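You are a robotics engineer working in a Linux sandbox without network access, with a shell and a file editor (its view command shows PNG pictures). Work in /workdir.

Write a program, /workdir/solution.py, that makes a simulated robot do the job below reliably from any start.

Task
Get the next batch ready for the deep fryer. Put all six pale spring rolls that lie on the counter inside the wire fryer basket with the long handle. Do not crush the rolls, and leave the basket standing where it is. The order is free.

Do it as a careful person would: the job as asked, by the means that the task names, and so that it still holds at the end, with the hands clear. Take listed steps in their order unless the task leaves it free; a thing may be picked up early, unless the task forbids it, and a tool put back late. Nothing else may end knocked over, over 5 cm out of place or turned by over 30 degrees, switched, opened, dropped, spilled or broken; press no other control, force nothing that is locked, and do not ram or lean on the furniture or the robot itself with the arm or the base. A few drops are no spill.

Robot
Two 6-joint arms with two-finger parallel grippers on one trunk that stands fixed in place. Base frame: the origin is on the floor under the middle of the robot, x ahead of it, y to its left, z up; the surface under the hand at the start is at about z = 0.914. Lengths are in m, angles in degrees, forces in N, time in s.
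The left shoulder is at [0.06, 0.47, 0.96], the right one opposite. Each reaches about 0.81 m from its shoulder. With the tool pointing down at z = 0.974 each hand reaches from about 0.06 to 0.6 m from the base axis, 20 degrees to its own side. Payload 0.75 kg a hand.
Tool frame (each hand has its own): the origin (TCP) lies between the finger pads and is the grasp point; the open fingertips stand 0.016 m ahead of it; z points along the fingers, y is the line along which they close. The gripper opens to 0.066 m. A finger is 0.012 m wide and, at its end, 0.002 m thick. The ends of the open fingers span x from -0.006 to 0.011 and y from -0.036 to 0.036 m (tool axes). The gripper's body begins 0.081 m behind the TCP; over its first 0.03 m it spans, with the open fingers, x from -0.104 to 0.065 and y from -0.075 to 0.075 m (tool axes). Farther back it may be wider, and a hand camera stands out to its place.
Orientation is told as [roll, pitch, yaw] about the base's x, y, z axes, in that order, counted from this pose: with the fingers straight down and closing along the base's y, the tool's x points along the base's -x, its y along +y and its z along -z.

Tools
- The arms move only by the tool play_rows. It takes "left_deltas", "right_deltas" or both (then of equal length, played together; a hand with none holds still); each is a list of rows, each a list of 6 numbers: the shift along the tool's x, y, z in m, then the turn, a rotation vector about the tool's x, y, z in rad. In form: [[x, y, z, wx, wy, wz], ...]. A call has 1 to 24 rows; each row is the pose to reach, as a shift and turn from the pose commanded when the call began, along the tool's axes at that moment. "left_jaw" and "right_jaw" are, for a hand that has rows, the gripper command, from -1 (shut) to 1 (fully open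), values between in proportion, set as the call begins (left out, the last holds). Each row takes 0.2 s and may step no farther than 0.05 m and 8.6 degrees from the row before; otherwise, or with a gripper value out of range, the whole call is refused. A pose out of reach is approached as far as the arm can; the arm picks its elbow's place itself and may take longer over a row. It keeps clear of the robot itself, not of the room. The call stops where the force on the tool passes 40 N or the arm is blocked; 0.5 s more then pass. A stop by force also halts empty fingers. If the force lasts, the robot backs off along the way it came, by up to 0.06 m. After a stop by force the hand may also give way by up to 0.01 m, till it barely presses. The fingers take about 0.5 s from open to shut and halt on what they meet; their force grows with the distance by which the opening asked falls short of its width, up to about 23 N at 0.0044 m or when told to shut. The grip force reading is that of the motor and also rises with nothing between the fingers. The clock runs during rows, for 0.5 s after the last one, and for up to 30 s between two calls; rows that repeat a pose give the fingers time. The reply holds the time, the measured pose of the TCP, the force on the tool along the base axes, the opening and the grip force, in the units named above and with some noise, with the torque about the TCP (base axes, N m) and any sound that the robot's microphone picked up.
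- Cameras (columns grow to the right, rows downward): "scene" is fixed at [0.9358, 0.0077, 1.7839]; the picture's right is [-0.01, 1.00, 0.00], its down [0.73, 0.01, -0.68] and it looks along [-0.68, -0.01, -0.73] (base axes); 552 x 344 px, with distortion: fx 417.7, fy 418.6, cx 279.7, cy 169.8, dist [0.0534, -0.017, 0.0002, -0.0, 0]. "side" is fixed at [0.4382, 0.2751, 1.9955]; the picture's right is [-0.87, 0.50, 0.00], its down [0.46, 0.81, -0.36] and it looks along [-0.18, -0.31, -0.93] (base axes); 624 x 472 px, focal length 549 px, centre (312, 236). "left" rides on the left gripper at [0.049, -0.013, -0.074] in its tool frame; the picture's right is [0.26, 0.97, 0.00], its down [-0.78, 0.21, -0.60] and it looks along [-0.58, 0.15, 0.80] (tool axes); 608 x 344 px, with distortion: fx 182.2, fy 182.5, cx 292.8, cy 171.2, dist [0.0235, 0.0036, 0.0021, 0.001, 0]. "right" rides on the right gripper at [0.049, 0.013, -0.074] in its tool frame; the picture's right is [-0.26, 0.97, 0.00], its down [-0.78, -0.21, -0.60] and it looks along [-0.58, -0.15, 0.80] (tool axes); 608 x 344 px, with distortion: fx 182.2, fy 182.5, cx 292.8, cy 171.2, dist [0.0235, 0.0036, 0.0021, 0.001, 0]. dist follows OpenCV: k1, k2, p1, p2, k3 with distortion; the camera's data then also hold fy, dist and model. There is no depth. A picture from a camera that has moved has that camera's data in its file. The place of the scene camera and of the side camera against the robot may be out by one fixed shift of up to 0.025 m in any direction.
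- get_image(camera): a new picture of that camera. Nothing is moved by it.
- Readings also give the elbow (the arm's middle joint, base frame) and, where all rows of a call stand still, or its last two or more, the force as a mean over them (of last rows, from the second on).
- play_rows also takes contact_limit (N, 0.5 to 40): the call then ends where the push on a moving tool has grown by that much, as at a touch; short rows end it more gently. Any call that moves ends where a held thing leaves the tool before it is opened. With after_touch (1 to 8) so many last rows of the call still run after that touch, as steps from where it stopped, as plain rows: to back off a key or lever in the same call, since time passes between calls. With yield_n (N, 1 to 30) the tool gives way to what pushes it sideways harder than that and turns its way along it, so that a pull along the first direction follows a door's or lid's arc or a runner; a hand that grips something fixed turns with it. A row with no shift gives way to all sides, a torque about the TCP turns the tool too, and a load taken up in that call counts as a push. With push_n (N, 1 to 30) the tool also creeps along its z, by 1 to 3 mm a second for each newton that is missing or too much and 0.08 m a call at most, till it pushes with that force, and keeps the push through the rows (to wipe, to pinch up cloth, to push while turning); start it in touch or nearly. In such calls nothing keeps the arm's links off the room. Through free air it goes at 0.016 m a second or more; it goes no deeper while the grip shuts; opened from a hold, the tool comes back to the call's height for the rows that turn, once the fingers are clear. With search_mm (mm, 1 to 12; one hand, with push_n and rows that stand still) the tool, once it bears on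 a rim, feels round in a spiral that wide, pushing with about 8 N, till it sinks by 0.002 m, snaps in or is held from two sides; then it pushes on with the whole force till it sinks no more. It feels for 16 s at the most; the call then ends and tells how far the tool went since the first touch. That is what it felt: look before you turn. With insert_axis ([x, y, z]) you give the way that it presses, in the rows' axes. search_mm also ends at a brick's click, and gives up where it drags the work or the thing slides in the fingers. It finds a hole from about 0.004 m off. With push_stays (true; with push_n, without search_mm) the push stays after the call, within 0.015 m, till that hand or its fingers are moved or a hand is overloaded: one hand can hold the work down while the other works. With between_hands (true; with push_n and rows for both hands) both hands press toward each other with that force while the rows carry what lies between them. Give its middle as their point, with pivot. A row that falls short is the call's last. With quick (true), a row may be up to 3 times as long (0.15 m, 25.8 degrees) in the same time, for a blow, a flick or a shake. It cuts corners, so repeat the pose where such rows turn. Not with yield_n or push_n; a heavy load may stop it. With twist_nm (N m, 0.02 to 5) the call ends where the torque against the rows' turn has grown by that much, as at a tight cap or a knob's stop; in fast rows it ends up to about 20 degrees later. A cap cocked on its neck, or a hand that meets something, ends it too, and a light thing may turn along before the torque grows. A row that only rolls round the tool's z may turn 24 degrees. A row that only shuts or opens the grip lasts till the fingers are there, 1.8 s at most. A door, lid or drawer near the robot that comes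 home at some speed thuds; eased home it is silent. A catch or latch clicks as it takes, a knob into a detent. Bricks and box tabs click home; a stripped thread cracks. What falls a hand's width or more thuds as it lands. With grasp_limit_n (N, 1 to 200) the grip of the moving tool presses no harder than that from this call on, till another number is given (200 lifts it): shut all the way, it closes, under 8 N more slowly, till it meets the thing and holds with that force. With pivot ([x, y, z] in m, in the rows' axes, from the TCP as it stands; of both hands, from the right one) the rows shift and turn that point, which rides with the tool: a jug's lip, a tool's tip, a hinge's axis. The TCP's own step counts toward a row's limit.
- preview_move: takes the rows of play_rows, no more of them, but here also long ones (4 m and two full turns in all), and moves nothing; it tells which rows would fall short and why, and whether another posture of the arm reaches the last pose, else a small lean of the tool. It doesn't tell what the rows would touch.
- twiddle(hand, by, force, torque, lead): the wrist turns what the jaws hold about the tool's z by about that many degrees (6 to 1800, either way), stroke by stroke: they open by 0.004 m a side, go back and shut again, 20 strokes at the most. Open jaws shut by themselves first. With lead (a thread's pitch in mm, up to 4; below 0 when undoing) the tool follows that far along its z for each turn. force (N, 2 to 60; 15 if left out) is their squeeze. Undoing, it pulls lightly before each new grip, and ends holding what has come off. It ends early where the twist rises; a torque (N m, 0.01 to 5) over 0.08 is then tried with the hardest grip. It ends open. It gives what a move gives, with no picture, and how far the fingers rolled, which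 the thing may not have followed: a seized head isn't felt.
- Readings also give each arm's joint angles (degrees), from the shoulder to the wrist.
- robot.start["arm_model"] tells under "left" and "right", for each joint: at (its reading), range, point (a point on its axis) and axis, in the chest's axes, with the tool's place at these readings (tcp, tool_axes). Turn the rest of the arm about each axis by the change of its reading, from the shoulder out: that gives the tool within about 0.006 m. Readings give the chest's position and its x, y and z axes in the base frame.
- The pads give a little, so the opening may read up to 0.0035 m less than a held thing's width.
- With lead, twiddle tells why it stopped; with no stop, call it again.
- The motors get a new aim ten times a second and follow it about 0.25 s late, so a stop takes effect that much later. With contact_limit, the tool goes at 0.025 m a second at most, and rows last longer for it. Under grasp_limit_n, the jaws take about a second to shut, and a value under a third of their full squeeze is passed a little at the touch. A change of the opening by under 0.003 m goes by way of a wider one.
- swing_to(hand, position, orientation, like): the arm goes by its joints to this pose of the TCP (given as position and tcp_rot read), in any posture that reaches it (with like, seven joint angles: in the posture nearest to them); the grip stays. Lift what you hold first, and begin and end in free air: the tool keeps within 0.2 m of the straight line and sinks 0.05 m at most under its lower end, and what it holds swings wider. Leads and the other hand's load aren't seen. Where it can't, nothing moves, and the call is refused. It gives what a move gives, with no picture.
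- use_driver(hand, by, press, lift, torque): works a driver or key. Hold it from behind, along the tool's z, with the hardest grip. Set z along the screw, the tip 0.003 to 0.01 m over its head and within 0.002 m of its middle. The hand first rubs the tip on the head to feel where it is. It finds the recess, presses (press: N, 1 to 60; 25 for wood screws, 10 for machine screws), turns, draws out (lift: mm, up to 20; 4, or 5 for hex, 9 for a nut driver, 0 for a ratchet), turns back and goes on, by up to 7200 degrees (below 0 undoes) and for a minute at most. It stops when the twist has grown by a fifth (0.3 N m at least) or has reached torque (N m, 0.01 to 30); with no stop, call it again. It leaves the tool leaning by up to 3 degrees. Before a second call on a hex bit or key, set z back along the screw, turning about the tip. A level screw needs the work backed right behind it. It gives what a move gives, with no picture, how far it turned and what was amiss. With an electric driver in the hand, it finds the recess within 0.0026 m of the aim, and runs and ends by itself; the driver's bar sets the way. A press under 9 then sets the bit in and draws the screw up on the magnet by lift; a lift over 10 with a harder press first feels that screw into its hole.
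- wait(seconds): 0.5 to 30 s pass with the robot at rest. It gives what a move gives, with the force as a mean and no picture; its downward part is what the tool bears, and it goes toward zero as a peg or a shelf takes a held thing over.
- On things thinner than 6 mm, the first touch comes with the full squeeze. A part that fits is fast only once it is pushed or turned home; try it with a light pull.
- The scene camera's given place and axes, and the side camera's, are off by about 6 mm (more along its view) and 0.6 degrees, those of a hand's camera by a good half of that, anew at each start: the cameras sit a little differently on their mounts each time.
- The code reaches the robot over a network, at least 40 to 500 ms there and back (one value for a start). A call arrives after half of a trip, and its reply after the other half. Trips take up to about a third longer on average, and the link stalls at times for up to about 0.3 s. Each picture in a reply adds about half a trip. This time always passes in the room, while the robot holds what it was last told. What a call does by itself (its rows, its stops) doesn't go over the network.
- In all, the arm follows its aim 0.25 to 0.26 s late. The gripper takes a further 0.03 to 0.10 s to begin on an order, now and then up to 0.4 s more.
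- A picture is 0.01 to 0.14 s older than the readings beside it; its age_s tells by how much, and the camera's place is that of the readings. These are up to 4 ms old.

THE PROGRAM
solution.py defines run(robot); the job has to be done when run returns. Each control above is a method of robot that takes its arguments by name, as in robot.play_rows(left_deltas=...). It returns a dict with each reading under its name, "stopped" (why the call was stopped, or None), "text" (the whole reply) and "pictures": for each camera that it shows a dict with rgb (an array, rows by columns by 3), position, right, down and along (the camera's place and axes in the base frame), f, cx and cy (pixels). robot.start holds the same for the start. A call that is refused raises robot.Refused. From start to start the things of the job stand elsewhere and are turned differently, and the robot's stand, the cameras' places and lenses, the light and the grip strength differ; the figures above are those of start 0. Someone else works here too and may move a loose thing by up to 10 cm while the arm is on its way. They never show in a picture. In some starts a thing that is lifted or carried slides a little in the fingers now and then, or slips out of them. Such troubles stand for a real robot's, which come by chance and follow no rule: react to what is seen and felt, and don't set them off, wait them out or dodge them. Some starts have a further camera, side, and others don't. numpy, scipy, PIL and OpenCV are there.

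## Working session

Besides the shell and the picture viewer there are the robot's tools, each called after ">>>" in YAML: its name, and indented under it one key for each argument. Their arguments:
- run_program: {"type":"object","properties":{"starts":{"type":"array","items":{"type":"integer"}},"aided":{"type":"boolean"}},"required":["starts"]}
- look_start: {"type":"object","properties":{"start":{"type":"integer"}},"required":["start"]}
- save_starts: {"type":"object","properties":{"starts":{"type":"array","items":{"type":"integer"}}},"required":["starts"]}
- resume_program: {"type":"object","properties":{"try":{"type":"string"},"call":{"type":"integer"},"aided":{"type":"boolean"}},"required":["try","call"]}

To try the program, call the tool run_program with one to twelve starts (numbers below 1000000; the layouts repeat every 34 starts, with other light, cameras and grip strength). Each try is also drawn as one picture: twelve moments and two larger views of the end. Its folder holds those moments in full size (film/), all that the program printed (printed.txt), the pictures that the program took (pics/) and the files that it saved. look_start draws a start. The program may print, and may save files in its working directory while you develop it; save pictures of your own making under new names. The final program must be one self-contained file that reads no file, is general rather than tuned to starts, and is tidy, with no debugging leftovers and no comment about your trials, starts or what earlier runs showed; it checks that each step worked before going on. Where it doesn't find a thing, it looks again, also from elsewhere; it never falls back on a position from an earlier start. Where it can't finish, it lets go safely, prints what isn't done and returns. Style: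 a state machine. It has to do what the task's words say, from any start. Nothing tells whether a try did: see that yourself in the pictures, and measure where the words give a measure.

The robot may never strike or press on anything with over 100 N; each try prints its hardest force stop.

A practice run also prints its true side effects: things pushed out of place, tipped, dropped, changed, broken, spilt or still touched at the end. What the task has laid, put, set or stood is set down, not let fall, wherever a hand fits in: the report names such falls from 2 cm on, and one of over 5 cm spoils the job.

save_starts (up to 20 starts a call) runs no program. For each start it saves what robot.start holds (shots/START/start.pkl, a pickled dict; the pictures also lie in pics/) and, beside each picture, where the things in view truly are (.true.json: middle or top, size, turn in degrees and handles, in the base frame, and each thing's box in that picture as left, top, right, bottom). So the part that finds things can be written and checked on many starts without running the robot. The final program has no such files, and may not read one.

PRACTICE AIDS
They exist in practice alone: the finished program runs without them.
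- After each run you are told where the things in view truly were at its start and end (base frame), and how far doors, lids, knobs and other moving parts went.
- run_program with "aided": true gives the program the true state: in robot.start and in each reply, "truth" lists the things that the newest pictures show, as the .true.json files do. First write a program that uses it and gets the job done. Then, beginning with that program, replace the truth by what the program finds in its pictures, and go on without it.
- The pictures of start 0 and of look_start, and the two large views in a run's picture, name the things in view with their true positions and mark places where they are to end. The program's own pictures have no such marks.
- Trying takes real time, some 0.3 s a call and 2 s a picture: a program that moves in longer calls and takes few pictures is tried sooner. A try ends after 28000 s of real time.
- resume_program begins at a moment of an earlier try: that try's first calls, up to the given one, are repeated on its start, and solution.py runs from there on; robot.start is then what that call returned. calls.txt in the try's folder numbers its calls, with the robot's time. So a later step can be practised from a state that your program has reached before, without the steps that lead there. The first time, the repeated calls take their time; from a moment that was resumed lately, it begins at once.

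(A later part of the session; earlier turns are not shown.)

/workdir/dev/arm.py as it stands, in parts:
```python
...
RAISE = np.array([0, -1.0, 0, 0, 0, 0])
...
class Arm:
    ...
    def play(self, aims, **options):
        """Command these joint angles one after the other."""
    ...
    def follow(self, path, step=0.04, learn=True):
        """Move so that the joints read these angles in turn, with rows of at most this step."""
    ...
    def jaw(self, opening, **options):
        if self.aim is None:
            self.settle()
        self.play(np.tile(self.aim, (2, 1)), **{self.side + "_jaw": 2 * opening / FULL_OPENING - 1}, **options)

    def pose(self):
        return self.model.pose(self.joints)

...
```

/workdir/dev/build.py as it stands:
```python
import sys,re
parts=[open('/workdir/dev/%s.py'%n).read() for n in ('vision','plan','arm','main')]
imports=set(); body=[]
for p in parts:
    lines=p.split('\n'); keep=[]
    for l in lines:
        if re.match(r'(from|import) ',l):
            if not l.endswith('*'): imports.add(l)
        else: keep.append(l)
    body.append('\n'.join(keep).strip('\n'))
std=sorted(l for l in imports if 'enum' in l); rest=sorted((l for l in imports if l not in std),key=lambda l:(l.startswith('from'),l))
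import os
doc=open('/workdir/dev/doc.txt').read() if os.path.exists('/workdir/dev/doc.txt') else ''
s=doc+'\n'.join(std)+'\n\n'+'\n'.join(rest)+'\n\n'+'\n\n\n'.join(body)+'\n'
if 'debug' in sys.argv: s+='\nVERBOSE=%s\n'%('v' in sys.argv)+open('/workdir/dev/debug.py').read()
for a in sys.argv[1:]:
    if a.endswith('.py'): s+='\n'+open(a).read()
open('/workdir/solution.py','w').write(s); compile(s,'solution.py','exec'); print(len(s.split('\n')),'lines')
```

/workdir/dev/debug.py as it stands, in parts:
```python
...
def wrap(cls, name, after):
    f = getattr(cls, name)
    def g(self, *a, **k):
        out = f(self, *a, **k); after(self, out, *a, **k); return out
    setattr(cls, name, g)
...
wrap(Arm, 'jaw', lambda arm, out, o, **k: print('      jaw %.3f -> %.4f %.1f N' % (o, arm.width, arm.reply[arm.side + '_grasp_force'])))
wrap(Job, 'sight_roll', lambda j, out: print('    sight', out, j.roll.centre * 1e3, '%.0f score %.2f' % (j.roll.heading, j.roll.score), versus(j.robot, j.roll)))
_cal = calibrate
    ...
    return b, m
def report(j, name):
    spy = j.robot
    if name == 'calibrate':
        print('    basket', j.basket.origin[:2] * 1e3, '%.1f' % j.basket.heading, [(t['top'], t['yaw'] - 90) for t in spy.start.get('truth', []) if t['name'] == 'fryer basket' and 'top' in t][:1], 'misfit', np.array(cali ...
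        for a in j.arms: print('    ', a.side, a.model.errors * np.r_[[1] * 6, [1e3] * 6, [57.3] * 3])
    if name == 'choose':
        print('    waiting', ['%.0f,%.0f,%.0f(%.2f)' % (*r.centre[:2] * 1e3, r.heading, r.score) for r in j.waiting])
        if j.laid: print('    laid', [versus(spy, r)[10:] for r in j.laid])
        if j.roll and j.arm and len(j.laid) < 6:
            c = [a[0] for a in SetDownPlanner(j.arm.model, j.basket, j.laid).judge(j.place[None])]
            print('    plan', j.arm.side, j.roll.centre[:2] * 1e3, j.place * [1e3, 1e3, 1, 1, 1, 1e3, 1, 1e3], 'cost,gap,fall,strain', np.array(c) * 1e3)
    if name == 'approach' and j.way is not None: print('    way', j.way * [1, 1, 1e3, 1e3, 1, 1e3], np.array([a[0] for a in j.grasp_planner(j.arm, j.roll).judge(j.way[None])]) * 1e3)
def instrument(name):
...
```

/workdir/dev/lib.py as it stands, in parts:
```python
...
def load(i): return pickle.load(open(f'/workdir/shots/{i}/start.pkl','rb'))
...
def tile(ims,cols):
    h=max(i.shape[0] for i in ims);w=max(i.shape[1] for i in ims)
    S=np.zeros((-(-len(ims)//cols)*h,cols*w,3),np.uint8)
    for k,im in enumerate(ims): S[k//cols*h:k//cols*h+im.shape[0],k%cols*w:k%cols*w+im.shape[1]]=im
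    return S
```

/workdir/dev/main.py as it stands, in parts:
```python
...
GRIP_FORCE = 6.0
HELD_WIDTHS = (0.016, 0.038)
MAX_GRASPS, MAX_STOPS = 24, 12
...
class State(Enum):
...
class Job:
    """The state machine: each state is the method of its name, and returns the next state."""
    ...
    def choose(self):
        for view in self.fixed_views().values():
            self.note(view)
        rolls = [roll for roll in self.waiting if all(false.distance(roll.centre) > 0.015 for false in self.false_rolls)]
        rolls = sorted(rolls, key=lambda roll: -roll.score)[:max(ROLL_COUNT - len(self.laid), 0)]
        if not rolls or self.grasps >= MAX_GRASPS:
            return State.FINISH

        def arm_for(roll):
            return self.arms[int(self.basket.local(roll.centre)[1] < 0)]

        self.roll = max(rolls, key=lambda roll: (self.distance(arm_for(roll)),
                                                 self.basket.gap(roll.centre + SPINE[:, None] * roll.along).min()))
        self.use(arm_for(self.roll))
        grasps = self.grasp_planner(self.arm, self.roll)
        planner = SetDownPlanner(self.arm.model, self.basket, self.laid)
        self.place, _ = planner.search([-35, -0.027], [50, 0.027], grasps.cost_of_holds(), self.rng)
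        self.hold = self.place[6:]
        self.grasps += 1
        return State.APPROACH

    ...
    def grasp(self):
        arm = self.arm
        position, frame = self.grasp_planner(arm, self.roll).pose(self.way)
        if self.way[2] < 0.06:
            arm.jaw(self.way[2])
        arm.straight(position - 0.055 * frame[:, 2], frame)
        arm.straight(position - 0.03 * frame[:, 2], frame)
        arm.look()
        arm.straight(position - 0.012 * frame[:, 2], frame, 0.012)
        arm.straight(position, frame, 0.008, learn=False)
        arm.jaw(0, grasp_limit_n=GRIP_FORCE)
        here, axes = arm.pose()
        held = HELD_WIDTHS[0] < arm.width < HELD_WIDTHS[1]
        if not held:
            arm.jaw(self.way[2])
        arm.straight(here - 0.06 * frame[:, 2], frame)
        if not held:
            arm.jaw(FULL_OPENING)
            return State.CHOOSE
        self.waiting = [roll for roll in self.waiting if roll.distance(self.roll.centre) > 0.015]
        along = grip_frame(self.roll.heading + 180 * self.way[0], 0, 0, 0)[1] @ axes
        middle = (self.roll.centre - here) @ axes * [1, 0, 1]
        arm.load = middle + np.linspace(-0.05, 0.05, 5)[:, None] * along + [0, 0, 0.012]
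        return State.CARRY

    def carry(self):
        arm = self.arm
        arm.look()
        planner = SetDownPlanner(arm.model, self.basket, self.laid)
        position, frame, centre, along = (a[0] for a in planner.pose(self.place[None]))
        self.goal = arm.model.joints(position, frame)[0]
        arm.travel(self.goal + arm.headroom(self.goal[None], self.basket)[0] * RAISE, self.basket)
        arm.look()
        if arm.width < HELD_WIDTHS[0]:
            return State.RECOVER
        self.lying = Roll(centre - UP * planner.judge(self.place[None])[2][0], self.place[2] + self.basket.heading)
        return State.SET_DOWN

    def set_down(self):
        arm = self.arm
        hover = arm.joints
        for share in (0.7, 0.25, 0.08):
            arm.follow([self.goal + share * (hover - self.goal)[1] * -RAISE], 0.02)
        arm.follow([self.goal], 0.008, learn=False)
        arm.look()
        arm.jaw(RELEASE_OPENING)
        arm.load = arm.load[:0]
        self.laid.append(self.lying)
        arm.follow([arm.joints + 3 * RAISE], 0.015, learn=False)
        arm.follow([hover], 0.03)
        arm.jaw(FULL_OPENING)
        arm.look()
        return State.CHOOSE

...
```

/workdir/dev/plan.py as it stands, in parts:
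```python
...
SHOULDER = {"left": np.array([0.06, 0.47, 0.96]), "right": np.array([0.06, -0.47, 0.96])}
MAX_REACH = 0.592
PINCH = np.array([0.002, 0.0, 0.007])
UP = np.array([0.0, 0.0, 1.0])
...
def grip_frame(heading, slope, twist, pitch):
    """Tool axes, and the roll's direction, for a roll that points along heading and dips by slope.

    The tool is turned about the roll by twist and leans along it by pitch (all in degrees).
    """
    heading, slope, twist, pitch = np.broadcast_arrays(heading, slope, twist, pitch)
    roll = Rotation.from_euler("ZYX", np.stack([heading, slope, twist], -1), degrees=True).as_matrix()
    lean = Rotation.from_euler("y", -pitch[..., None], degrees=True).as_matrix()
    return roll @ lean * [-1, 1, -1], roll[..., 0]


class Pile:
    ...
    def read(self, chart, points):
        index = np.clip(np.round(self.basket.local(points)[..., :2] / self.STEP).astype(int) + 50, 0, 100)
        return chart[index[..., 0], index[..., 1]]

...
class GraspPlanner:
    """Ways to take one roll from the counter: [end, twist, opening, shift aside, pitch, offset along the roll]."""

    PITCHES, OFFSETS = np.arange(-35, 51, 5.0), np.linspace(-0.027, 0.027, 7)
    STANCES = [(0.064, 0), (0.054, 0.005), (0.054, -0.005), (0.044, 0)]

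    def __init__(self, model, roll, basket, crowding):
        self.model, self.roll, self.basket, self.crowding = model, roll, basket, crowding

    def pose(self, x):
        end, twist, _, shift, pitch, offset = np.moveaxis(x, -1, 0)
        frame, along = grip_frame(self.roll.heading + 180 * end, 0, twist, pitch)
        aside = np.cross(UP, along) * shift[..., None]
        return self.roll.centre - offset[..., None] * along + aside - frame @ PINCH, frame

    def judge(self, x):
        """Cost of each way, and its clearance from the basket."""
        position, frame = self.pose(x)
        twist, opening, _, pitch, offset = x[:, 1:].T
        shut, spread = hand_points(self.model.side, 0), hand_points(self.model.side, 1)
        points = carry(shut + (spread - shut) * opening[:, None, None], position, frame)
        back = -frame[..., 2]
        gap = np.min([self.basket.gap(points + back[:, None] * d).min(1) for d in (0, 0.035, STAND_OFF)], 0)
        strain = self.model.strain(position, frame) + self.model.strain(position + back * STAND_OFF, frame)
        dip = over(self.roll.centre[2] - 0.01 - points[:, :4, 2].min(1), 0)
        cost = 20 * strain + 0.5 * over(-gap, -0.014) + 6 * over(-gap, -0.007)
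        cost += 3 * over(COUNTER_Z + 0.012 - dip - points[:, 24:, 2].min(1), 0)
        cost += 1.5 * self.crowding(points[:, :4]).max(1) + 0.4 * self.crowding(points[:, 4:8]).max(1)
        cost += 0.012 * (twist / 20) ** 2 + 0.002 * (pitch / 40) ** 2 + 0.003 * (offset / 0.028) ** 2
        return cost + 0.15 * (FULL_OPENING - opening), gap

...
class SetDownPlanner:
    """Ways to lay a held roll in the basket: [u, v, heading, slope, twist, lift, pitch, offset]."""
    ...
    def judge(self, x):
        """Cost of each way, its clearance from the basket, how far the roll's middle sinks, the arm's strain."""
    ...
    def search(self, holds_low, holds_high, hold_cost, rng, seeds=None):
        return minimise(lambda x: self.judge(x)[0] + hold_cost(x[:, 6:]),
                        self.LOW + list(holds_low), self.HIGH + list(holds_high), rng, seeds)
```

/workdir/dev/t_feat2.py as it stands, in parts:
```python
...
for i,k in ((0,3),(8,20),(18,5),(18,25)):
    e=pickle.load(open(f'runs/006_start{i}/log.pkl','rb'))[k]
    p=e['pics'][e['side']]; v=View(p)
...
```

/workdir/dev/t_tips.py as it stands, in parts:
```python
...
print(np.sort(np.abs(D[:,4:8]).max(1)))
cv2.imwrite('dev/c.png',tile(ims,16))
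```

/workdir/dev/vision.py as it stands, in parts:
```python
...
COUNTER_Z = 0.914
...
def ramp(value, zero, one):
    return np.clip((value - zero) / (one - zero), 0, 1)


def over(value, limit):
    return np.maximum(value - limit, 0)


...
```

>>> run_program:
  starts: [0]
  aided: true

```text
start 0: the program crashed; ended at 94 s after 34 calls; force stops 0; side effects: none; picture: runs/009_start0/film.png
truly, at the start (base frame, m): spring roll middle [0.406, -0.195, 0.926], turned 57.0 degrees; fryer basket top [0.419, -0.004, 0.918], turned 85.0 degrees; spring roll middle [0.42, -0.318, 0.925], turned 104.0 degrees; spring roll middle [0.319, -0.335, 0.926], turned -108.0 degrees; spring roll middle [0.476, 0.185, 0.926], turned -94.0 degrees; spring roll middle [0.294, 0.172, 0.926], turned -79.0 degrees; spring roll middle [0.405, 0.216, 0.927], turned -127.0 degrees; tea towel middle [0.399, 0.41, 0.917], its own corners [[0.304, 0.272, 0.915], [0.31, 0.271, 0.917], [0.31, 0.281, 0.918], [0.307, 0.283, 0.919]], 26% lying open; trivet middle [0.44, 0.72, 0.923], turned -90.0 degrees; raw chicken nugget middle [0.6, -0.47, 0.933], turned -89.0 degrees; kitchen scale tare button middle [0.569, 0.275, 0.933], slid to -0.0 (shut 0.0, open 0.002); raw chicken nugget middle [0.642, -0.436, 0.933], turned 94.0 degrees; raw chicken nugget middle [0.642, -0.504, 0.933], turned -93.0 degrees; dinner plate middle [0.665, -0.47, 0.926], turned -90.0 degrees; kitchen scale middle [0.655, 0.33, 0.923], turned -90.0 degrees
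truly, at the end (base frame, m): spring roll middle [0.406, -0.195, 0.926], turned 57.0 degrees; fryer basket top [0.419, -0.004, 0.918], turned 85.0 degrees; spring roll middle [0.42, -0.318, 0.925], turned 104.0 degrees; spring roll middle [0.319, -0.335, 0.926], turned -108.0 degrees; spring roll middle [0.476, 0.185, 0.926], turned -94.0 degrees; spring roll middle [0.294, 0.172, 0.926], turned -79.0 degrees; spring roll middle [0.405, 0.216, 0.927], turned -127.0 degrees; fryer basket middle [0.521, -0.012, 0.995], turned 85.0 degrees; raw chicken nugget middle [0.6, -0.47, 0.933], turned -89.0 degrees; raw chicken nugget middle [0.642, -0.436, 0.933], turned 94.0 degrees; raw chicken nugget middle [0.642, -0.504, 0.933], turned -93.0 degrees; kitchen scale tare button middle [0.569, 0.275, 0.933], slid to -0.0 (shut 0.0, open 0.002); tea towel middle [0.399, 0.41, 0.917], its own corners [[0.304, 0.272, 0.915], [0.31, 0.271, 0.917], [0.31, 0.281, 0.918], [0.307, 0.283, 0.919]], 26% lying open; dinner plate middle [0.665, -0.47, 0.926], turned -90.0 degrees
truly, parts that move: kitchen scale tare button slides from 0 (shut) to 2 (open) mm: -0 at the start, -0 to -0 on the way, -0 at the end
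[ 3.   0.5 -0.8] dq [ 0.2 -0.2  0.7  0.1 -0.9  0.1] F 3
    cal left 0.72 [419.2  -4.3] -4.9 [0.5 0.8 0.3 0.4 0.7 0.5 0.4]
      follow 23 err mm [3.6 1.7 0.7] dq [ 0.4  0.1 -0.2  0.1 -0.   0.2] F 22
    cal left 0.65 [421.1  -4. ] -5.1 [0.5 0.8 0.3 0.4 0.7 0.5 0.5 0.2]
      follow 26 err mm [-0.4 -1.2 -1.4] dq [-0.2  0.2 -0.   0.2  0.  -0.3] F 18
    cal left 0.64 [419.6  -3.8] -4.9 [0.5 0.8 0.3 0.4 0.7 0.5 0.8 0.2 0.4]
      follow 29 err mm [-1.2 -0.6  2.8] dq [-0.2  0.1 -0.7  0.   0.3 -0.1] F 27
    cal left 0.77 [420.8  -3.6] -5.1 [0.5 0.8 0.3 0.4 0.7 0.6 0.7 0.3 0.6 0.5]
    basket [420.8  -3.6] -5.1 [([0.419, -0.004, 0.918], -5.0)] misfit [0.5 0.8 0.3 0.4 0.7 0.6 0.7 0.3 0.6 0.5]
     left [ 0.9  0.3 -1.1 -2.7 -3.9 -1.3  0.1 -0.7  1.9  0.6  0.6 -2.7  0.1  0.2  0. ]
     right [-0.7  0.4  0.3  0.2  1.8 -1.3 -0.2  0.7  2.6 -0.3 -2.7  2.7  0.2  0.4 -0.1]
CHOOSE  (call 32, t=88)
    waiting ['479,185,86(0.84)', '322,-329,73(0.83)', '422,-313,104(0.85)', '409,-192,57(0.72)', '410,215,53(0.77)', '302,171,100(0.71)']
    plan left [410.1 214.9] [ 63.9  -9.9 -90.   -7.7  28.1   3.    9.6 -17.1] cost,gap,fall,strain [ 8.1 18.5  9.1  0. ]
APPROACH  (call 34, t=88)
Traceback (most recent call last):
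  File "solution.py", line 1102, in run
    try: Job(Spy(robot)).run()
         ~~~~~~~~~~~~~~~~~~~^^
  File "solution.py", line 831, in run
    state = getattr(self, state.name.lower())()
  File "solution.py", line 1097, in g
    out = f(self); report(self, name); return out
  File "solution.py", line 959, in approach
    arm.travel(arm.model.joints(stand_off, frame)[0], self.basket)
    ~~~~~~~~~~^^^^^^^^^^^^^^^^^^^^^^^^^^^^^^^^^^^^^^^^^^^^^^^^^^^^
  File "solution.py", line 712, in travel
    self.follow(np.vstack([line + rise[:, None] * RAISE, goal]))
                ~~~~~~~~~^^^^^^^^^^^^^^^^^^^^^^^^^^^^^^^^^^^^^^
ValueError: all the input arrays must have same number of dimensions, but the array at index 0 has 3 dimension(s) and the array at index 1 has 2 dimension(s)
```

```bash
cd /workdir; sed -i 's|lean = Rotation.from_euler("y", -pitch\[..., None\], degrees=True).as_matrix()|lean = Rotation.from_rotvec(pitch[..., None] * [0, -1, 0], degrees=True).as_matrix()|' dev/plan.py; wc -l dev/{vision,plan,arm,main}.py; python3 dev/build.py debug v; cat runs/009_start0/printed.txt | head -20; python3 -c "import scipy,sys;print(scipy.__version__,sys.executable)"
```

```text
  372 dev/vision.py
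  234 dev/plan.py
  184 dev/arm.py
  245 dev/main.py
 1035 total
1104 lines
FIND_BASKET  (call 0, t=0)
CALIBRATE  (call 2, t=0)
      follow 4 err mm [ 0.9  3.7 -5.4] dq [-0.   1.  -0.7  0.1  0.1 -0.2] F 29
    cal right 0.60 [419.8  -3.4] -4.2 [0.]
      follow 7 err mm [ 0.  -0.5 -2.5] dq [-0.1 -0.1  0.6  0.1 -0.4 -0.1] F 16
    cal right 0.71 [412.4  -1.4] -5.2 [0.5 0.6]
      follow 9 err mm [-0.9 -2.3  2.3] dq [-0.1 -1.   1.1 -0.3 -0.6 -0.4] F 29
    cal right 0.63 [412.3  -2.6] -4.4 [0.4 0.7 0.3]
      follow 11 err mm [ 0.2  3.8 -8.9] dq [ 0.2  1.4 -0.7  0.3  1.   0.6] F 22
    cal right 0.70 [413.8  -2.8] -4.4 [0.5 0.8 0.3 0.5]
      follow 14 err mm [-1.4 -2.   1.1] dq [-0.1 -0.8  1.   0.4 -0.4 -0.4] F 14
    cal right 0.61 [415.3  -2.9] -4.3 [0.5 0.9 0.3 0.4 0.7]
      follow 16 err mm [ 5.6 -0.4  1.5] dq [ 0.1  0.9 -1.1 -0.2 -0.2  0.4] F 16
      follow 18 err mm [-4.1 -2.9 -3.6] dq [-0.5  0.6 -0.4 -0.1  0.6 -0.2] F 22
    cal left 0.72 [416.3  -1.9] -4.4 [0.5 0.9 0.3 0.4 0.7 0.2]
      follow 20 err mm [ 3.   0.5 -0.8] dq [ 0.2 -0.2  0.7  0.1 -0.9  0.1] F 3
    cal left 0.72 [419.2  -4.3] -4.9 [0.5 0.8 0.3 0.4 0.7 0.5 0.4]
      follow 23 err mm [3.6 1.7 0.7] dq [ 0.4  0.1 -0.2  0.1 -0.   0.2] F 22
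    cal left 0.65 [421.1  -4. ] -5.1 [0.5 0.8 0.3 0.4 0.7 0.5 0.5 0.2]
      follow 26 err mm [-0.4 -1.2 -1.4] dq [-0.2  0.2 -0.   0.2  0.  -0.3] F 18
```

>>> run_program:
  starts: [0]
  aided: true

```text
start 0: the program ran to its end; ended at 618 s after 334 calls; force stops 0; side effects: none; picture: runs/010_start0/film.png
truly, at the start (base frame, m): spring roll middle [0.406, -0.195, 0.926], turned 57.0 degrees; fryer basket top [0.419, -0.004, 0.918], turned 85.0 degrees; spring roll middle [0.42, -0.318, 0.925], turned 104.0 degrees; spring roll middle [0.319, -0.335, 0.926], turned -108.0 degrees; spring roll middle [0.476, 0.185, 0.926], turned -94.0 degrees; spring roll middle [0.294, 0.172, 0.926], turned -79.0 degrees; spring roll middle [0.405, 0.216, 0.927], turned -127.0 degrees; tea towel middle [0.399, 0.41, 0.917], its own corners [[0.304, 0.272, 0.915], [0.31, 0.271, 0.917], [0.31, 0.281, 0.918], [0.307, 0.283, 0.919]], 26% lying open; trivet middle [0.44, 0.72, 0.923], turned -90.0 degrees; raw chicken nugget middle [0.6, -0.47, 0.933], turned -89.0 degrees; kitchen scale tare button middle [0.569, 0.275, 0.933], slid to -0.0 (shut 0.0, open 0.002); raw chicken nugget middle [0.642, -0.436, 0.933], turned 94.0 degrees; raw chicken nugget middle [0.642, -0.504, 0.933], turned -93.0 degrees; dinner plate middle [0.665, -0.47, 0.926], turned -90.0 degrees; kitchen scale middle [0.655, 0.33, 0.923], turned -90.0 degrees
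truly, at the end (base frame, m): spring roll middle [0.471, -0.007, 0.953], turned 87.0 degrees; fryer basket top [0.419, -0.004, 0.918], turned 85.0 degrees; spring roll middle [0.405, 0.0, 0.942], turned 85.0 degrees; spring roll middle [0.38, -0.006, 0.93], turned 85.0 degrees; spring roll middle [0.426, -0.008, 0.93], turned -94.0 degrees; spring roll middle [0.454, -0.011, 0.933], turned -94.0 degrees; spring roll middle [0.485, -0.012, 0.931], turned 86.0 degrees; tea towel middle [0.399, 0.41, 0.917], its own corners [[0.304, 0.272, 0.915], [0.31, 0.271, 0.917], [0.31, 0.281, 0.918], [0.307, 0.283, 0.919]], 26% lying open; trivet middle [0.44, 0.72, 0.923], turned -90.0 degrees; raw chicken nugget middle [0.6, -0.47, 0.933], turned -89.0 degrees; kitchen scale tare button middle [0.569, 0.275, 0.933], slid to -0.0 (shut 0.0, open 0.002); raw chicken nugget middle [0.642, -0.436, 0.933], turned 94.0 degrees; raw chicken nugget middle [0.642, -0.504, 0.933], turned -93.0 degrees; dinner plate middle [0.665, -0.47, 0.926], turned -90.0 degrees
truly, parts that move: kitchen scale tare button slides from 0 (shut) to 2 (open) mm: -0 at the start, -0 to -0 on the way, -0 at the end; left cupboard door turns from 0 (shut) to 108 (open) degrees: 0 at the start, 0 to 0 on the way, 0 at the end
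8 3.1] dq [ 0.  -0.  -0.5 -0.1  0.1  0. ] F 13
      jaw 0.042 -> 0.0417 0.0 N
      follow 303 err mm [  0.    0.3 -16.5] dq [ 0.   1.4  0.4 -0.1 -0.3 -0. ] F 10
      follow 304 err mm [ 2.4  0.2 -8.6] dq [-0.2  0.5  0.6 -0.1 -0.5  0.1] F 36
      jaw 0.066 -> 0.0657 0.0 N
CHOOSE  (call 306, t=568)
    waiting ['412,-189,56(0.61)']
    laid ['along -5 across 7 z 1 yaw 0 tilt 0', 'along -6 across -0 z 0 yaw 1 tilt 2', 'along -2 across -10 z -14 yaw 2 tilt 34', 'along -1 across -2 z 0 yaw 0 tilt 0', 'along -4 across 10 z -7 yaw 0 tilt 47']
    plan right [ 411.8 -188.8] [ 43.6   3.6 -89.7  -0.   16.9   3.  -19.7  -1.6] cost,gap,fall,strain [31.2 19.9 13.   0. ]
APPROACH  (call 308, t=568)
      follow 310 err mm [ 1.2 -0.3  4.3] dq [-0.1 -0.5 -0.1  0.1 -0.1 -0.1] F 17
    sight True [ 406.8 -194.1  926. ] 54 score 0.83 true-mine along -1 across 0 z 0 yaw 3 tilt 0
    way [  1.   -4.   64.    0.  -19.7  -1.6] [ 1.3 66.5]
GRASP  (call 311, t=580)
      follow 312 err mm [0.7 2.1 6.6] dq [ 0.3 -0.3 -0.8 -0.3  0.6  0.5] F 9
      follow 313 err mm [ 1.  -1.7  0.2] dq [-0.1 -0.2  0.2 -0.3 -0.3  0.2] F 7
      follow 315 err mm [-0.1  0.2 -0.8] dq [-0.   0.   0.2  0.3 -0.2 -0.5] F 8
      follow 316 err mm [-1.2  0.1  1.7] dq [ 0.1 -0.2 -0.1 -0.2  0.4  0.3] F 11
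      jaw 0.000 -> 0.0243 5.2 N
      follow 318 err mm [ 0.6 -0.6  0.9] dq [-0.2  0.2 -0.5  0.   0.7  0.1] F 11
CARRY  (call 318, t=594)
      follow 320 err mm [-1.6  3.3 -1.2] dq [ 0.3  0.7 -1.   0.1  0.7  0.6] F 28
SET_DOWN  (call 321, t=597)
      follow 322 err mm [-1.   0.6  6.1] dq [ 0.1 -0.6  0.1  0.1 -0.3 -0.5] F 10
      follow 323 err mm [ 0.4 -0.4 -2.3] dq [-0.   0.   0.4 -0.1 -0.4  0.1] F 8
      follow 324 err mm [ 0.1 -1.  -1.4] dq [-0.  -0.2  0.6 -0.1 -0.5  0.1] F 7
      follow 325 err mm [-1.  -1.4 -3.9] dq [-0.   0.1  0.3  0.1  0.2  0. ] F 23
      jaw 0.042 -> 0.0417 0.2 N
      follow 328 err mm [ 1.6  2.5 -2.6] dq [ 0.   0.7 -0.8  0.   0.   0. ] F 30
      follow 329 err mm [ 0.6  1.2 -5.2] dq [ 0.   0.9 -0.9 -0.   0.9 -0. ] F 19
      jaw 0.066 -> 0.0657 0.1 N
CHOOSE  (call 331, t=610)
    waiting []
    laid ['along -5 across 8 z 1 yaw 1 tilt 0', 'along -6 across -0 z 0 yaw 1 tilt 2', 'along -8 across 7 z 6 yaw 2 tilt 25', 'along -1 across -2 z 0 yaw 0 tilt 0', 'along -4 across 11 z -7 yaw 0 tilt 47', 'along 3 across 7 z -8 yaw 2 tilt 25']
FINISH  (call 333, t=610)
      follow 334 err mm [0.2 0.9 5.4] dq [-0.  -1.  -0.3  0.3 -0.9 -0. ] F 14
6 of 6 rolls were laid in the basket.
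```

```bash
cd /workdir
grep -v "follow\|cal " runs/010_start0/printed.txt | cut -c1-200 | sed -n 1,75p
```

```text
FIND_BASKET  (call 0, t=0)
CALIBRATE  (call 2, t=0)
    basket [420.7  -3.5] -5.1 [([0.419, -0.004, 0.918], -5.0)] misfit [0.5 0.8 0.2 0.4 0.7 0.6 0.7 0.4 0.5 0.4]
     left [ 0.9  0.3 -1.1 -2.6 -3.9 -1.4  0.1 -0.8  2.   0.4  0.5 -2.5  0.1  0.2  0.1]
     right [-0.5  0.2  0.3  0.1  1.9 -1.3 -0.3  0.7  2.1 -0.2 -2.7  2.7  0.2  0.4 -0.1]
CHOOSE  (call 32, t=85)
    waiting ['479,186,87(0.84)', '323,-329,74(0.83)', '423,-313,105(0.86)', '409,-192,57(0.73)', '301,172,100(0.70)', '410,216,53(0.78)']
    plan left [409.7 216. ] [ 57.1  -7.7 -90.1  -7.8  25.1   3.3   5.   -6.4] cost,gap,fall,strain [ 9.1 18.   9.5  0. ]
APPROACH  (call 34, t=85)
    sight True [409.4 217.7 926. ] 53 score 0.83 true-mine along -4 across 2 z 1 yaw 0 tilt 0
    way [ 0.   0.  64.   0.   5.  -6.4] [ 0.5 65.6]
GRASP  (call 37, t=101)
      jaw 0.000 -> 0.0279 4.4 N
CARRY  (call 44, t=114)
SET_DOWN  (call 47, t=120)
      jaw 0.042 -> 0.0423 0.0 N
      jaw 0.066 -> 0.0660 0.1 N
CHOOSE  (call 57, t=135)
    waiting ['323,-329,73(0.83)', '479,186,85(0.83)', '423,-313,104(0.84)', '301,172,100(0.71)', '414,-194,58(0.74)']
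    laid ['along -4 across 3 z 1 yaw 1 tilt 0']
    plan left [479.4 186.2] [  6.1 -10.  -89.9  -0.1   2.2   3.   25.3 -19.6] cost,gap,fall,strain [10.1 18.   3.1  0. ]
APPROACH  (call 59, t=135)
    sight True [476.6 183.  926. ] 85 score 0.76 true-mine along 2 across 1 z 0 yaw 1 tilt 2
    way [  1.    0.   64.    0.   25.3 -19.6] [ 2.6 50.6]
GRASP  (call 61, t=142)
      jaw 0.000 -> 0.0258 4.0 N
CARRY  (call 68, t=155)
SET_DOWN  (call 71, t=158)
      jaw 0.042 -> 0.0423 0.0 N
      jaw 0.066 -> 0.0660 0.0 N
CHOOSE  (call 81, t=174)
    waiting ['323,-329,73(0.82)', '423,-313,105(0.86)', '410,-191,57(0.72)', '300,173,103(0.63)']
    laid ['along -4 across 3 z 1 yaw 1 tilt 0', 'along -6 across -2 z 0 yaw 1 tilt 2']
    plan left [300.5 173.1] [ 43.4  -7.  -89.9  -0.   26.3   3.   12.5 -18. ] cost,gap,fall,strain [13.7 28.7  6.7  0. ]
APPROACH  (call 83, t=174)
    sight True [297.  169.7 926. ] 101 score 0.69 true-mine along 3 across 2 z 0 yaw -0 tilt 0
    way [  1.    0.   54.    5.   12.5 -18. ] [ 4.2 25.3]
GRASP  (call 85, t=180)
      jaw 0.054 -> 0.0540 0.0 N
      jaw 0.000 -> 0.0279 5.5 N
CARRY  (call 93, t=194)
SET_DOWN  (call 96, t=198)
      jaw 0.042 -> 0.0420 0.4 N
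      jaw 0.066 -> 0.0660 0.1 N
CHOOSE  (call 106, t=212)
    waiting ['323,-329,73(0.83)', '423,-313,104(0.87)', '409,-193,58(0.73)']
    laid ['along -5 across 7 z 1 yaw 0 tilt 0', 'along -6 across -4 z 0 yaw 2 tilt 2', 'along -3 across -11 z -14 yaw 2 tilt 37']
    plan right [ 322.7 -329.2] [-37.1   3.1  90.   -3.6  15.1   3.   13.3 -22. ] cost,gap,fall,strain [15.2 18.2  5.9  0. ]
APPROACH  (call 109, t=218)
    sight True [ 319.4 -331.8  926. ] 72 score 0.70 true-mine along -3 across -1 z 0 yaw 0 tilt 0
    way [  0.    0.   64.    0.   13.3 -22. ] [  2.4 147.6]
GRASP  (call 111, t=223)
      jaw 0.000 -> 0.0630 4.0 N
      jaw 0.064 -> 0.0630 3.9 N
      jaw 0.066 -> 0.0660 0.1 N
CHOOSE  (call 120, t=241)
    waiting ['423,-313,104(0.85)', '410,-191,57(0.71)', '319,-332,72(0.70)']
    laid ['along -5 across 7 z 1 yaw 0 tilt 0', 'along -6 across -4 z 0 yaw 2 tilt 2', 'along -3 across -11 z -14 yaw 2 tilt 37']
    plan right [ 319.4 -331.8] [-38.4  -3.1  90.   -3.5  15.4   3.   11.  -22.7] cost,gap,fall,strain [15.3 18.3  5.8  0. ]
APPROACH  (call 122, t=241)
    sight True [ 319.5 -331.4  926. ] 72 score 0.70 true-mine along -4 across -1 z 0 yaw 0 tilt 0
    way [  0.    0.   64.    0.   11.  -22.7] [  2.4 141.4]
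GRASP  (call 124, t=246)
      jaw 0.000 -> 0.0591 5.6 N
      jaw 0.064 -> 0.0642 0.0 N
      jaw 0.066 -> 0.0642 0.1 N
CHOOSE  (call 133, t=265)
    waiting ['422,-313,104(0.88)', '410,-191,58(0.71)', '330,-333,72(0.59)']
    laid ['along -5 across 7 z 1 yaw 0 tilt 0', 'along -6 across -4 z 0 yaw 2 tilt 2', 'along -3 across -11 z -14 yaw 2 tilt 37']
    plan right [ 329.8 -333. ] [ 14.7  -4.8 -90.1  -3.7  21.6   3.   -4.3 -15.3] cost,gap,fall,strain [20.1 18.   9.3  0. ]
APPROACH  (call 135, t=265)
    sight True [ 319.5 -329.9  926. ] 73 score 0.73 true-mine along -5 across -1 z 0 yaw -1 tilt 0
    way [  0.    0.   64.    0.   -4.3 -15.3] [  1.2 108.8]
GRASP  (call 137, t=269)
      jaw 0.000 -> 0.0609 3.8 N
```

View /workdir/runs/010_start0/film.png

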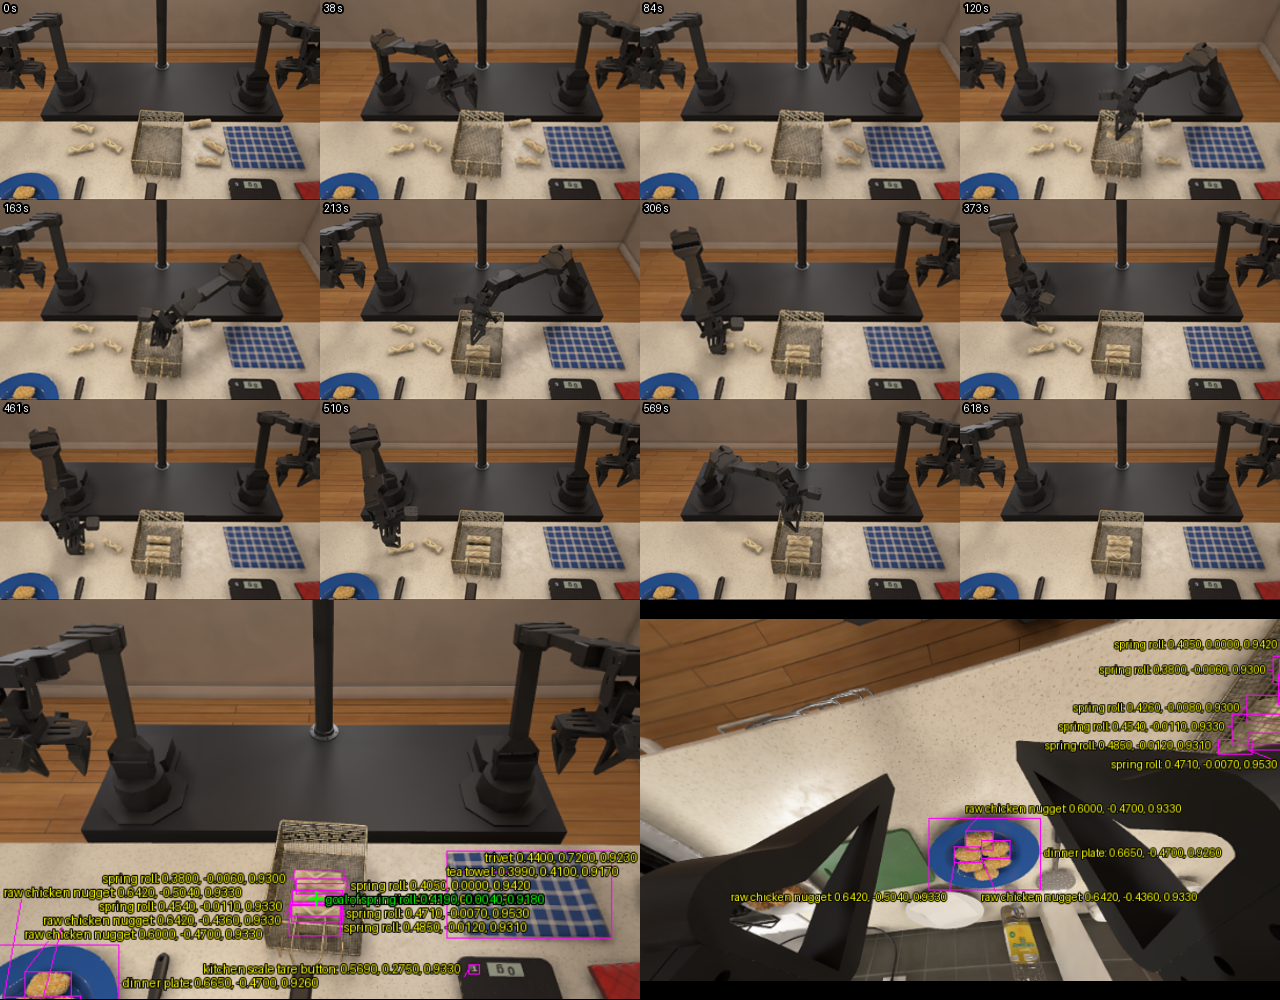

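```bash
cd /workdir; awk '/^GRASP/{p=1} /^CARRY|^CHOOSE/{p=0} p' runs/010_start0/printed.txt | cut -c1-120 | sed -n '1,36p'; grep "jaw 0.000" runs/010_start0/printed.txt | tr -s ' ' | cut -d' ' -f5 | tr '\n' ' '
cat > dev/show.py <<'E'
import sys; sys.path.insert(0,'dev')
from lib import *
L=pickle.load(open(sys.argv[1]+'/log.pkl','rb'))['log']
cols=int(sys.argv[2]); sel=sys.argv[3:]
ims=[]
for e in L:
    if str(e['n']) in sel or (e['state'] in sel and e['cam'] in ('left','right')) or e['state']+':'+e['cam'] in sel:
        im=e['pic']['rgb'][:,:,::-1].copy(); cv2.putText(im,'%d %s %s'%(e['n'],e['state'],e['cam']),(5,im.shape[0]-8),0,.55,(0,255,255)); ims.append(im)
cv2.imwrite('dev/c.png',tile(ims[:12],cols))
E
python3 dev/show.py runs/010_start0 3 36 39 45 47 52 57 110 113 114 96 101 106
```

```text
GRASP  (call 37, t=101)
      follow 38 err mm [-1.3 -0.4  1.5] dq [-0.  -0.2  0.  -0.3  0.2 -0.1] F 7
      follow 39 err mm [-0.4  0.9  1.9] dq [ 0.1 -0.3  0.  -0.1  0.2  0. ] F 7
      follow 41 err mm [ 1.3 -0.5  0.2] dq [ 0.1  0.2 -0.4 -0.1  0.1 -0. ] F 6
      follow 42 err mm [-0.4  1.5 -1.4] dq [ 0.1 -0.1  0.5  0.2 -0.3 -0. ] F 6
      jaw 0.000 -> 0.0279 4.4 N
      follow 44 err mm [ -2.2  -1.1 -14. ] dq [-0.2  1.6  0.3 -0.2  0.2 -0.3] F 9
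GRASP  (call 61, t=142)
      follow 62 err mm [-2.8 -1.5  3.1] dq [-0.2 -0.3 -0.1 -0.2  0.6  0.2] F 7
      follow 63 err mm [-2.2  1.1  1.5] dq [ 0.  -0.5  0.5 -0.   0.1  0.2] F 6
      follow 65 err mm [ 0.7 -0.9  0.1] dq [-0.1  0.2 -0.3  0.1  0.1 -0. ] F 6
      follow 66 err mm [-0.7  0.1  0. ] dq [-0.  -0.1  0.2  0.1 -0.1 -0.1] F 7
      jaw 0.000 -> 0.0258 4.0 N
      follow 68 err mm [-6.   1.6 -3.2] dq [ 0.  -0.8  1.9 -0.4 -0.4  0.1] F 9
GRASP  (call 85, t=180)
      jaw 0.054 -> 0.0540 0.0 N
      follow 87 err mm [-2.  -0.1  4.5] dq [-0.2 -0.8  0.1 -0.   0.  -0.2] F 6
      follow 88 err mm [-0.5  1.  -1. ] dq [-0.  -0.2  0.5  0.2 -0.5 -0. ] F 7
      follow 90 err mm [-1.1 -1.1  0.2] dq [-0.1  0.  -0.1 -0.4  0.1  0.1] F 7
      follow 91 err mm [1.7 0.3 0.2] dq [ 0.2  0.2 -0.4 -0.   0.3  0.2] F 7
      jaw 0.000 -> 0.0279 5.5 N
      follow 93 err mm [0.6 3.  0.3] dq [ 0.3 -0.3  0.2  0.1  0.2  0. ] F 9
GRASP  (call 111, t=223)
      follow 112 err mm [-1.5 -0.3 -1.6] dq [-0.1 -0.2  0.6  0.3 -0.4 -0.8] F 8
      follow 113 err mm [1.6 0.4 0.4] dq [-0.1  0.3 -0.3 -0.   0.1 -0.1] F 9
      follow 115 err mm [ 0.7  0.  -0.8] dq [-0.   0.3 -0.2 -0.   0.1 -0.5] F 8
      follow 116 err mm [ 0.3 -0.3  0.9] dq [-0.2 -0.  -0.1  0.2  0.2 -0.2] F 14
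      jaw 0.000 -> 0.0630 4.0 N
      jaw 0.064 -> 0.0630 3.9 N
      follow 119 err mm [-1.6 -1.5 -7.4] dq [-0.3  0.7  0.7  0.3 -0.3  0.3] F 10
      jaw 0.066 -> 0.0660 0.1 N
GRASP  (call 124, t=246)
      follow 125 err mm [-2.4 -0.7  0.4] dq [ 0.2 -0.6  0.5 -0.2 -0.   0. ] F 8
      follow 126 err mm [0.6 2.  0.7] dq [ 0.2  0.3 -0.4  0.2  0.3  0.4] F 8
      follow 128 err mm [ 0.7 -0.5 -0.4] dq [-0.2  0.1  0.   0.  -0.1  0.1] F 8
      follow 129 err mm [-0.4 -0.6  0.8] dq [-0.  -0.1 -0.1 -0.1  0.3 -0.1] F 11
0.0279 0.0258 0.0279 0.0630 0.0591 0.0609 0.0552 0.0615 0.0579 0.0438 0.0273 0.0579 0.0576 0.0414 0.0549 0.0255 0.0243 
```

View /workdir/dev/c.png

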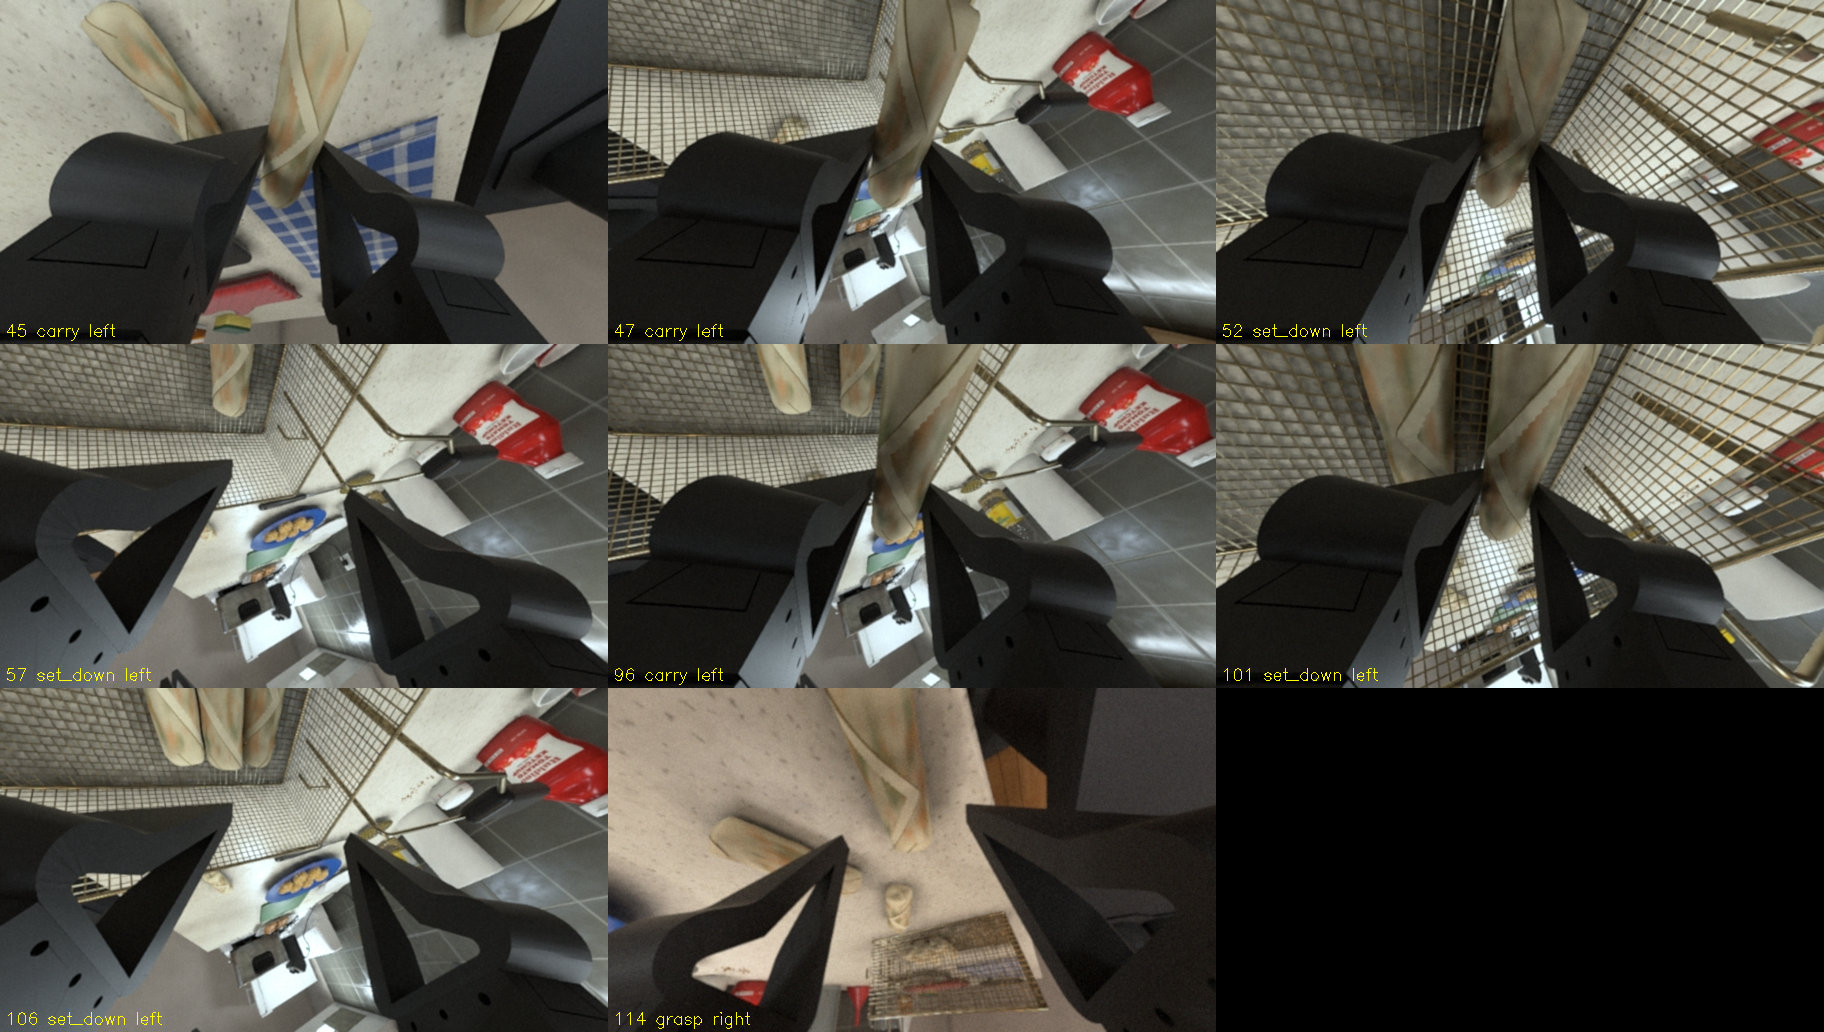

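```bash
cd /workdir; python3 - <<'E'
p=open('dev/plan.py').read()
p=p.replace('''        aside = np.cross(UP, along) * shift[..., None]
        return self.roll.centre - offset[..., None] * along + aside - frame @ PINCH, frame
''','''        position = self.roll.centre - offset[..., None] * along - frame @ PINCH + frame[..., 1] * shift[..., None]
        lowest = position[..., 2] + frame[..., 2, :] @ TIP_END - 0.007 * np.abs(frame[..., 2, 0])
        lowest -= (opening / 2 + 0.002) * np.abs(frame[..., 2, 1])
        wanted = COUNTER_Z + TIP_HEIGHT * ramp(np.abs(twist), 28, 8)
        return position + frame[..., 2] * ((wanted - lowest) / frame[..., 2, 2])[..., None], frame
''').replace("end, twist, _, shift, pitch, offset = np.moveaxis(x, -1, 0)","end, twist, opening, shift, pitch, offset = np.moveaxis(x, -1, 0)")
p=p.replace('''        dip = over(self.roll.centre[2] - 0.01 - points[:, :4, 2].min(1), 0)
''','''        depth = TIP_END[2] - ((self.roll.centre - position) * frame[..., 2]).sum(1) + offset * np.sin(np.radians(pitch))
''').replace("COUNTER_Z + 0.012 - dip - points[:, 24:, 2].min(1), 0)","COUNTER_Z + 0.02 - points[:, 24:, 2].min(1), 0) + 3 * over(-depth, -0.007)")
p=p.replace("0.012 * (twist / 20) ** 2","0.004 * (twist / 20) ** 2")
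p=p.replace("STANCES = [(0.064, 0), (0.054, 0.005), (0.054, -0.005), (0.044, 0)]","STANCES = [(0.062, 0), (0.05, 0.004), (0.05, -0.004), (0.04, 0)]")
p=p.replace("PINCH = np.array([0.002, 0.0, 0.007])","PINCH, TIP_END = np.array([0.002, 0.0, 0.008]), np.array([0.002, 0.0, 0.016])\nTIP_HEIGHT = 0.003")
open('dev/plan.py','w').write(p)
a=open('dev/arm.py').read()
a=a.replace('''    def pose(self):
''','''    def nudge(self, rise):
        """Shift the aim up or down at the shoulder alone; returns the upward force on the tool."""
        lever = np.linalg.norm((self.pose()[0] - SHOULDER[self.side])[:2])
        self.play(np.tile(self.aim + np.degrees(rise / lever) * RAISE, (3, 1)))
        return self.reply[self.side + "_mean force"][2]

    def pose(self):
''')
open('dev/arm.py','w').write(a)
m=open('dev/main.py').read()
m=m.replace('''        arm.jaw(0, grasp_limit_n=GRIP_FORCE)
        here, axes = arm.pose()
''','''        arm.jaw(0, grasp_limit_n=GRIP_FORCE)
        start = arm.pose()[0]
        for _ in range(8):
            if arm.width < HELD_WIDTHS[1] or arm.pose()[0][2] > start[2] + 0.005:
                break
            arm.nudge(0.003)
        here, axes = arm.pose()
''')
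m=m.replace("HELD_WIDTHS = (0.016, 0.038)","HELD_WIDTHS = (0.016, 0.034)")
m=m.replace('''        arm.load = middle + np''','''        self.pinch, self.place[6:] = middle, (np.degrees(np.arctan2(along[2], -along[0])), 0)
        arm.load = middle + np''')
m=m.replace('''        planner = SetDownPlanner(arm.model, self.basket, self.laid)
        position, frame, centre, along''','''        planner = SetDownPlanner(arm.model, self.basket, self.laid, self.pinch)
        self.place, _ = planner.search(self.place[6:], self.place[6:], lambda holds: 0, self.rng, self.place[None])
        position, frame, centre, along''')
m=m.replace("self.hold = self.place[6:]","self.hold = self.place[6:].copy()")
m=m.replace('''        for share in (0.7, 0.25, 0.08):
            arm.follow([self.goal + share * (hover - self.goal)[1] * -RAISE], 0.02)
        arm.follow([self.goal], 0.008, learn=False)
''','''        for rise in (6.5, 3.8, 2.6):
            arm.follow([self.goal + min(rise, (self.goal - hover)[1]) * RAISE], 0.02)
        for _ in range(8):
            arm.nudge(-0.005)
''')
open('dev/main.py','w').write(m)
d=open('dev/debug.py').read()
d=d.replace("wrap(Job, 'sight_roll'","""def after_nudge(arm, out, rise):
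    j = arm.robot.job; p, R = arm.pose()
    print('      nudge %.0f: z %.1f' % (rise * 1e3, (p[2] - (arm.model.pose(j.goal)[0][2] if rise < 0 else COUNTER_Z + 0.016)) * 1e3), 'lag', (arm.joints - arm.aim).round(2).tolist(), 'F', np.array(arm.reply[arm.side + '_mean force']), 'w %.4f' % arm.width)
wrap(Arm, 'nudge', after_nudge)
wrap(Job, 'sight_roll'""")
d=d.replace("    if name == 'approach' and","""    if name == 'carry' and out is State.SET_DOWN:
        c = [a[0] for a in SetDownPlanner(j.arm.model, j.basket, j.laid, j.pinch).judge(j.place[None])]
        print('    place', j.place * [1e3, 1e3, 1, 1, 1, 1e3, 1, 1e3], 'pinch', j.pinch * 1e3, 'cost,gap,fall,strain', np.array(c) * 1e3)
    if name == 'approach' and""").replace("def report(j, name):","def report(j, name, out):").replace("report(self, name);","report(self, name, out);")
open('dev/debug.py','w').write(d)
E
cat > dev/x_force.py <<'E'
_g=Job.grasp
def _grasp(self):
    global GRIP_FORCE
    GRIP_FORCE=[6,8,10,13,17,25][len(self.laid)]; print('GRIP',GRIP_FORCE)
    return _g(self)
Job.grasp=_grasp
E
python3 dev/build.py debug dev/x_force.py
```

```text
1136 lines
```

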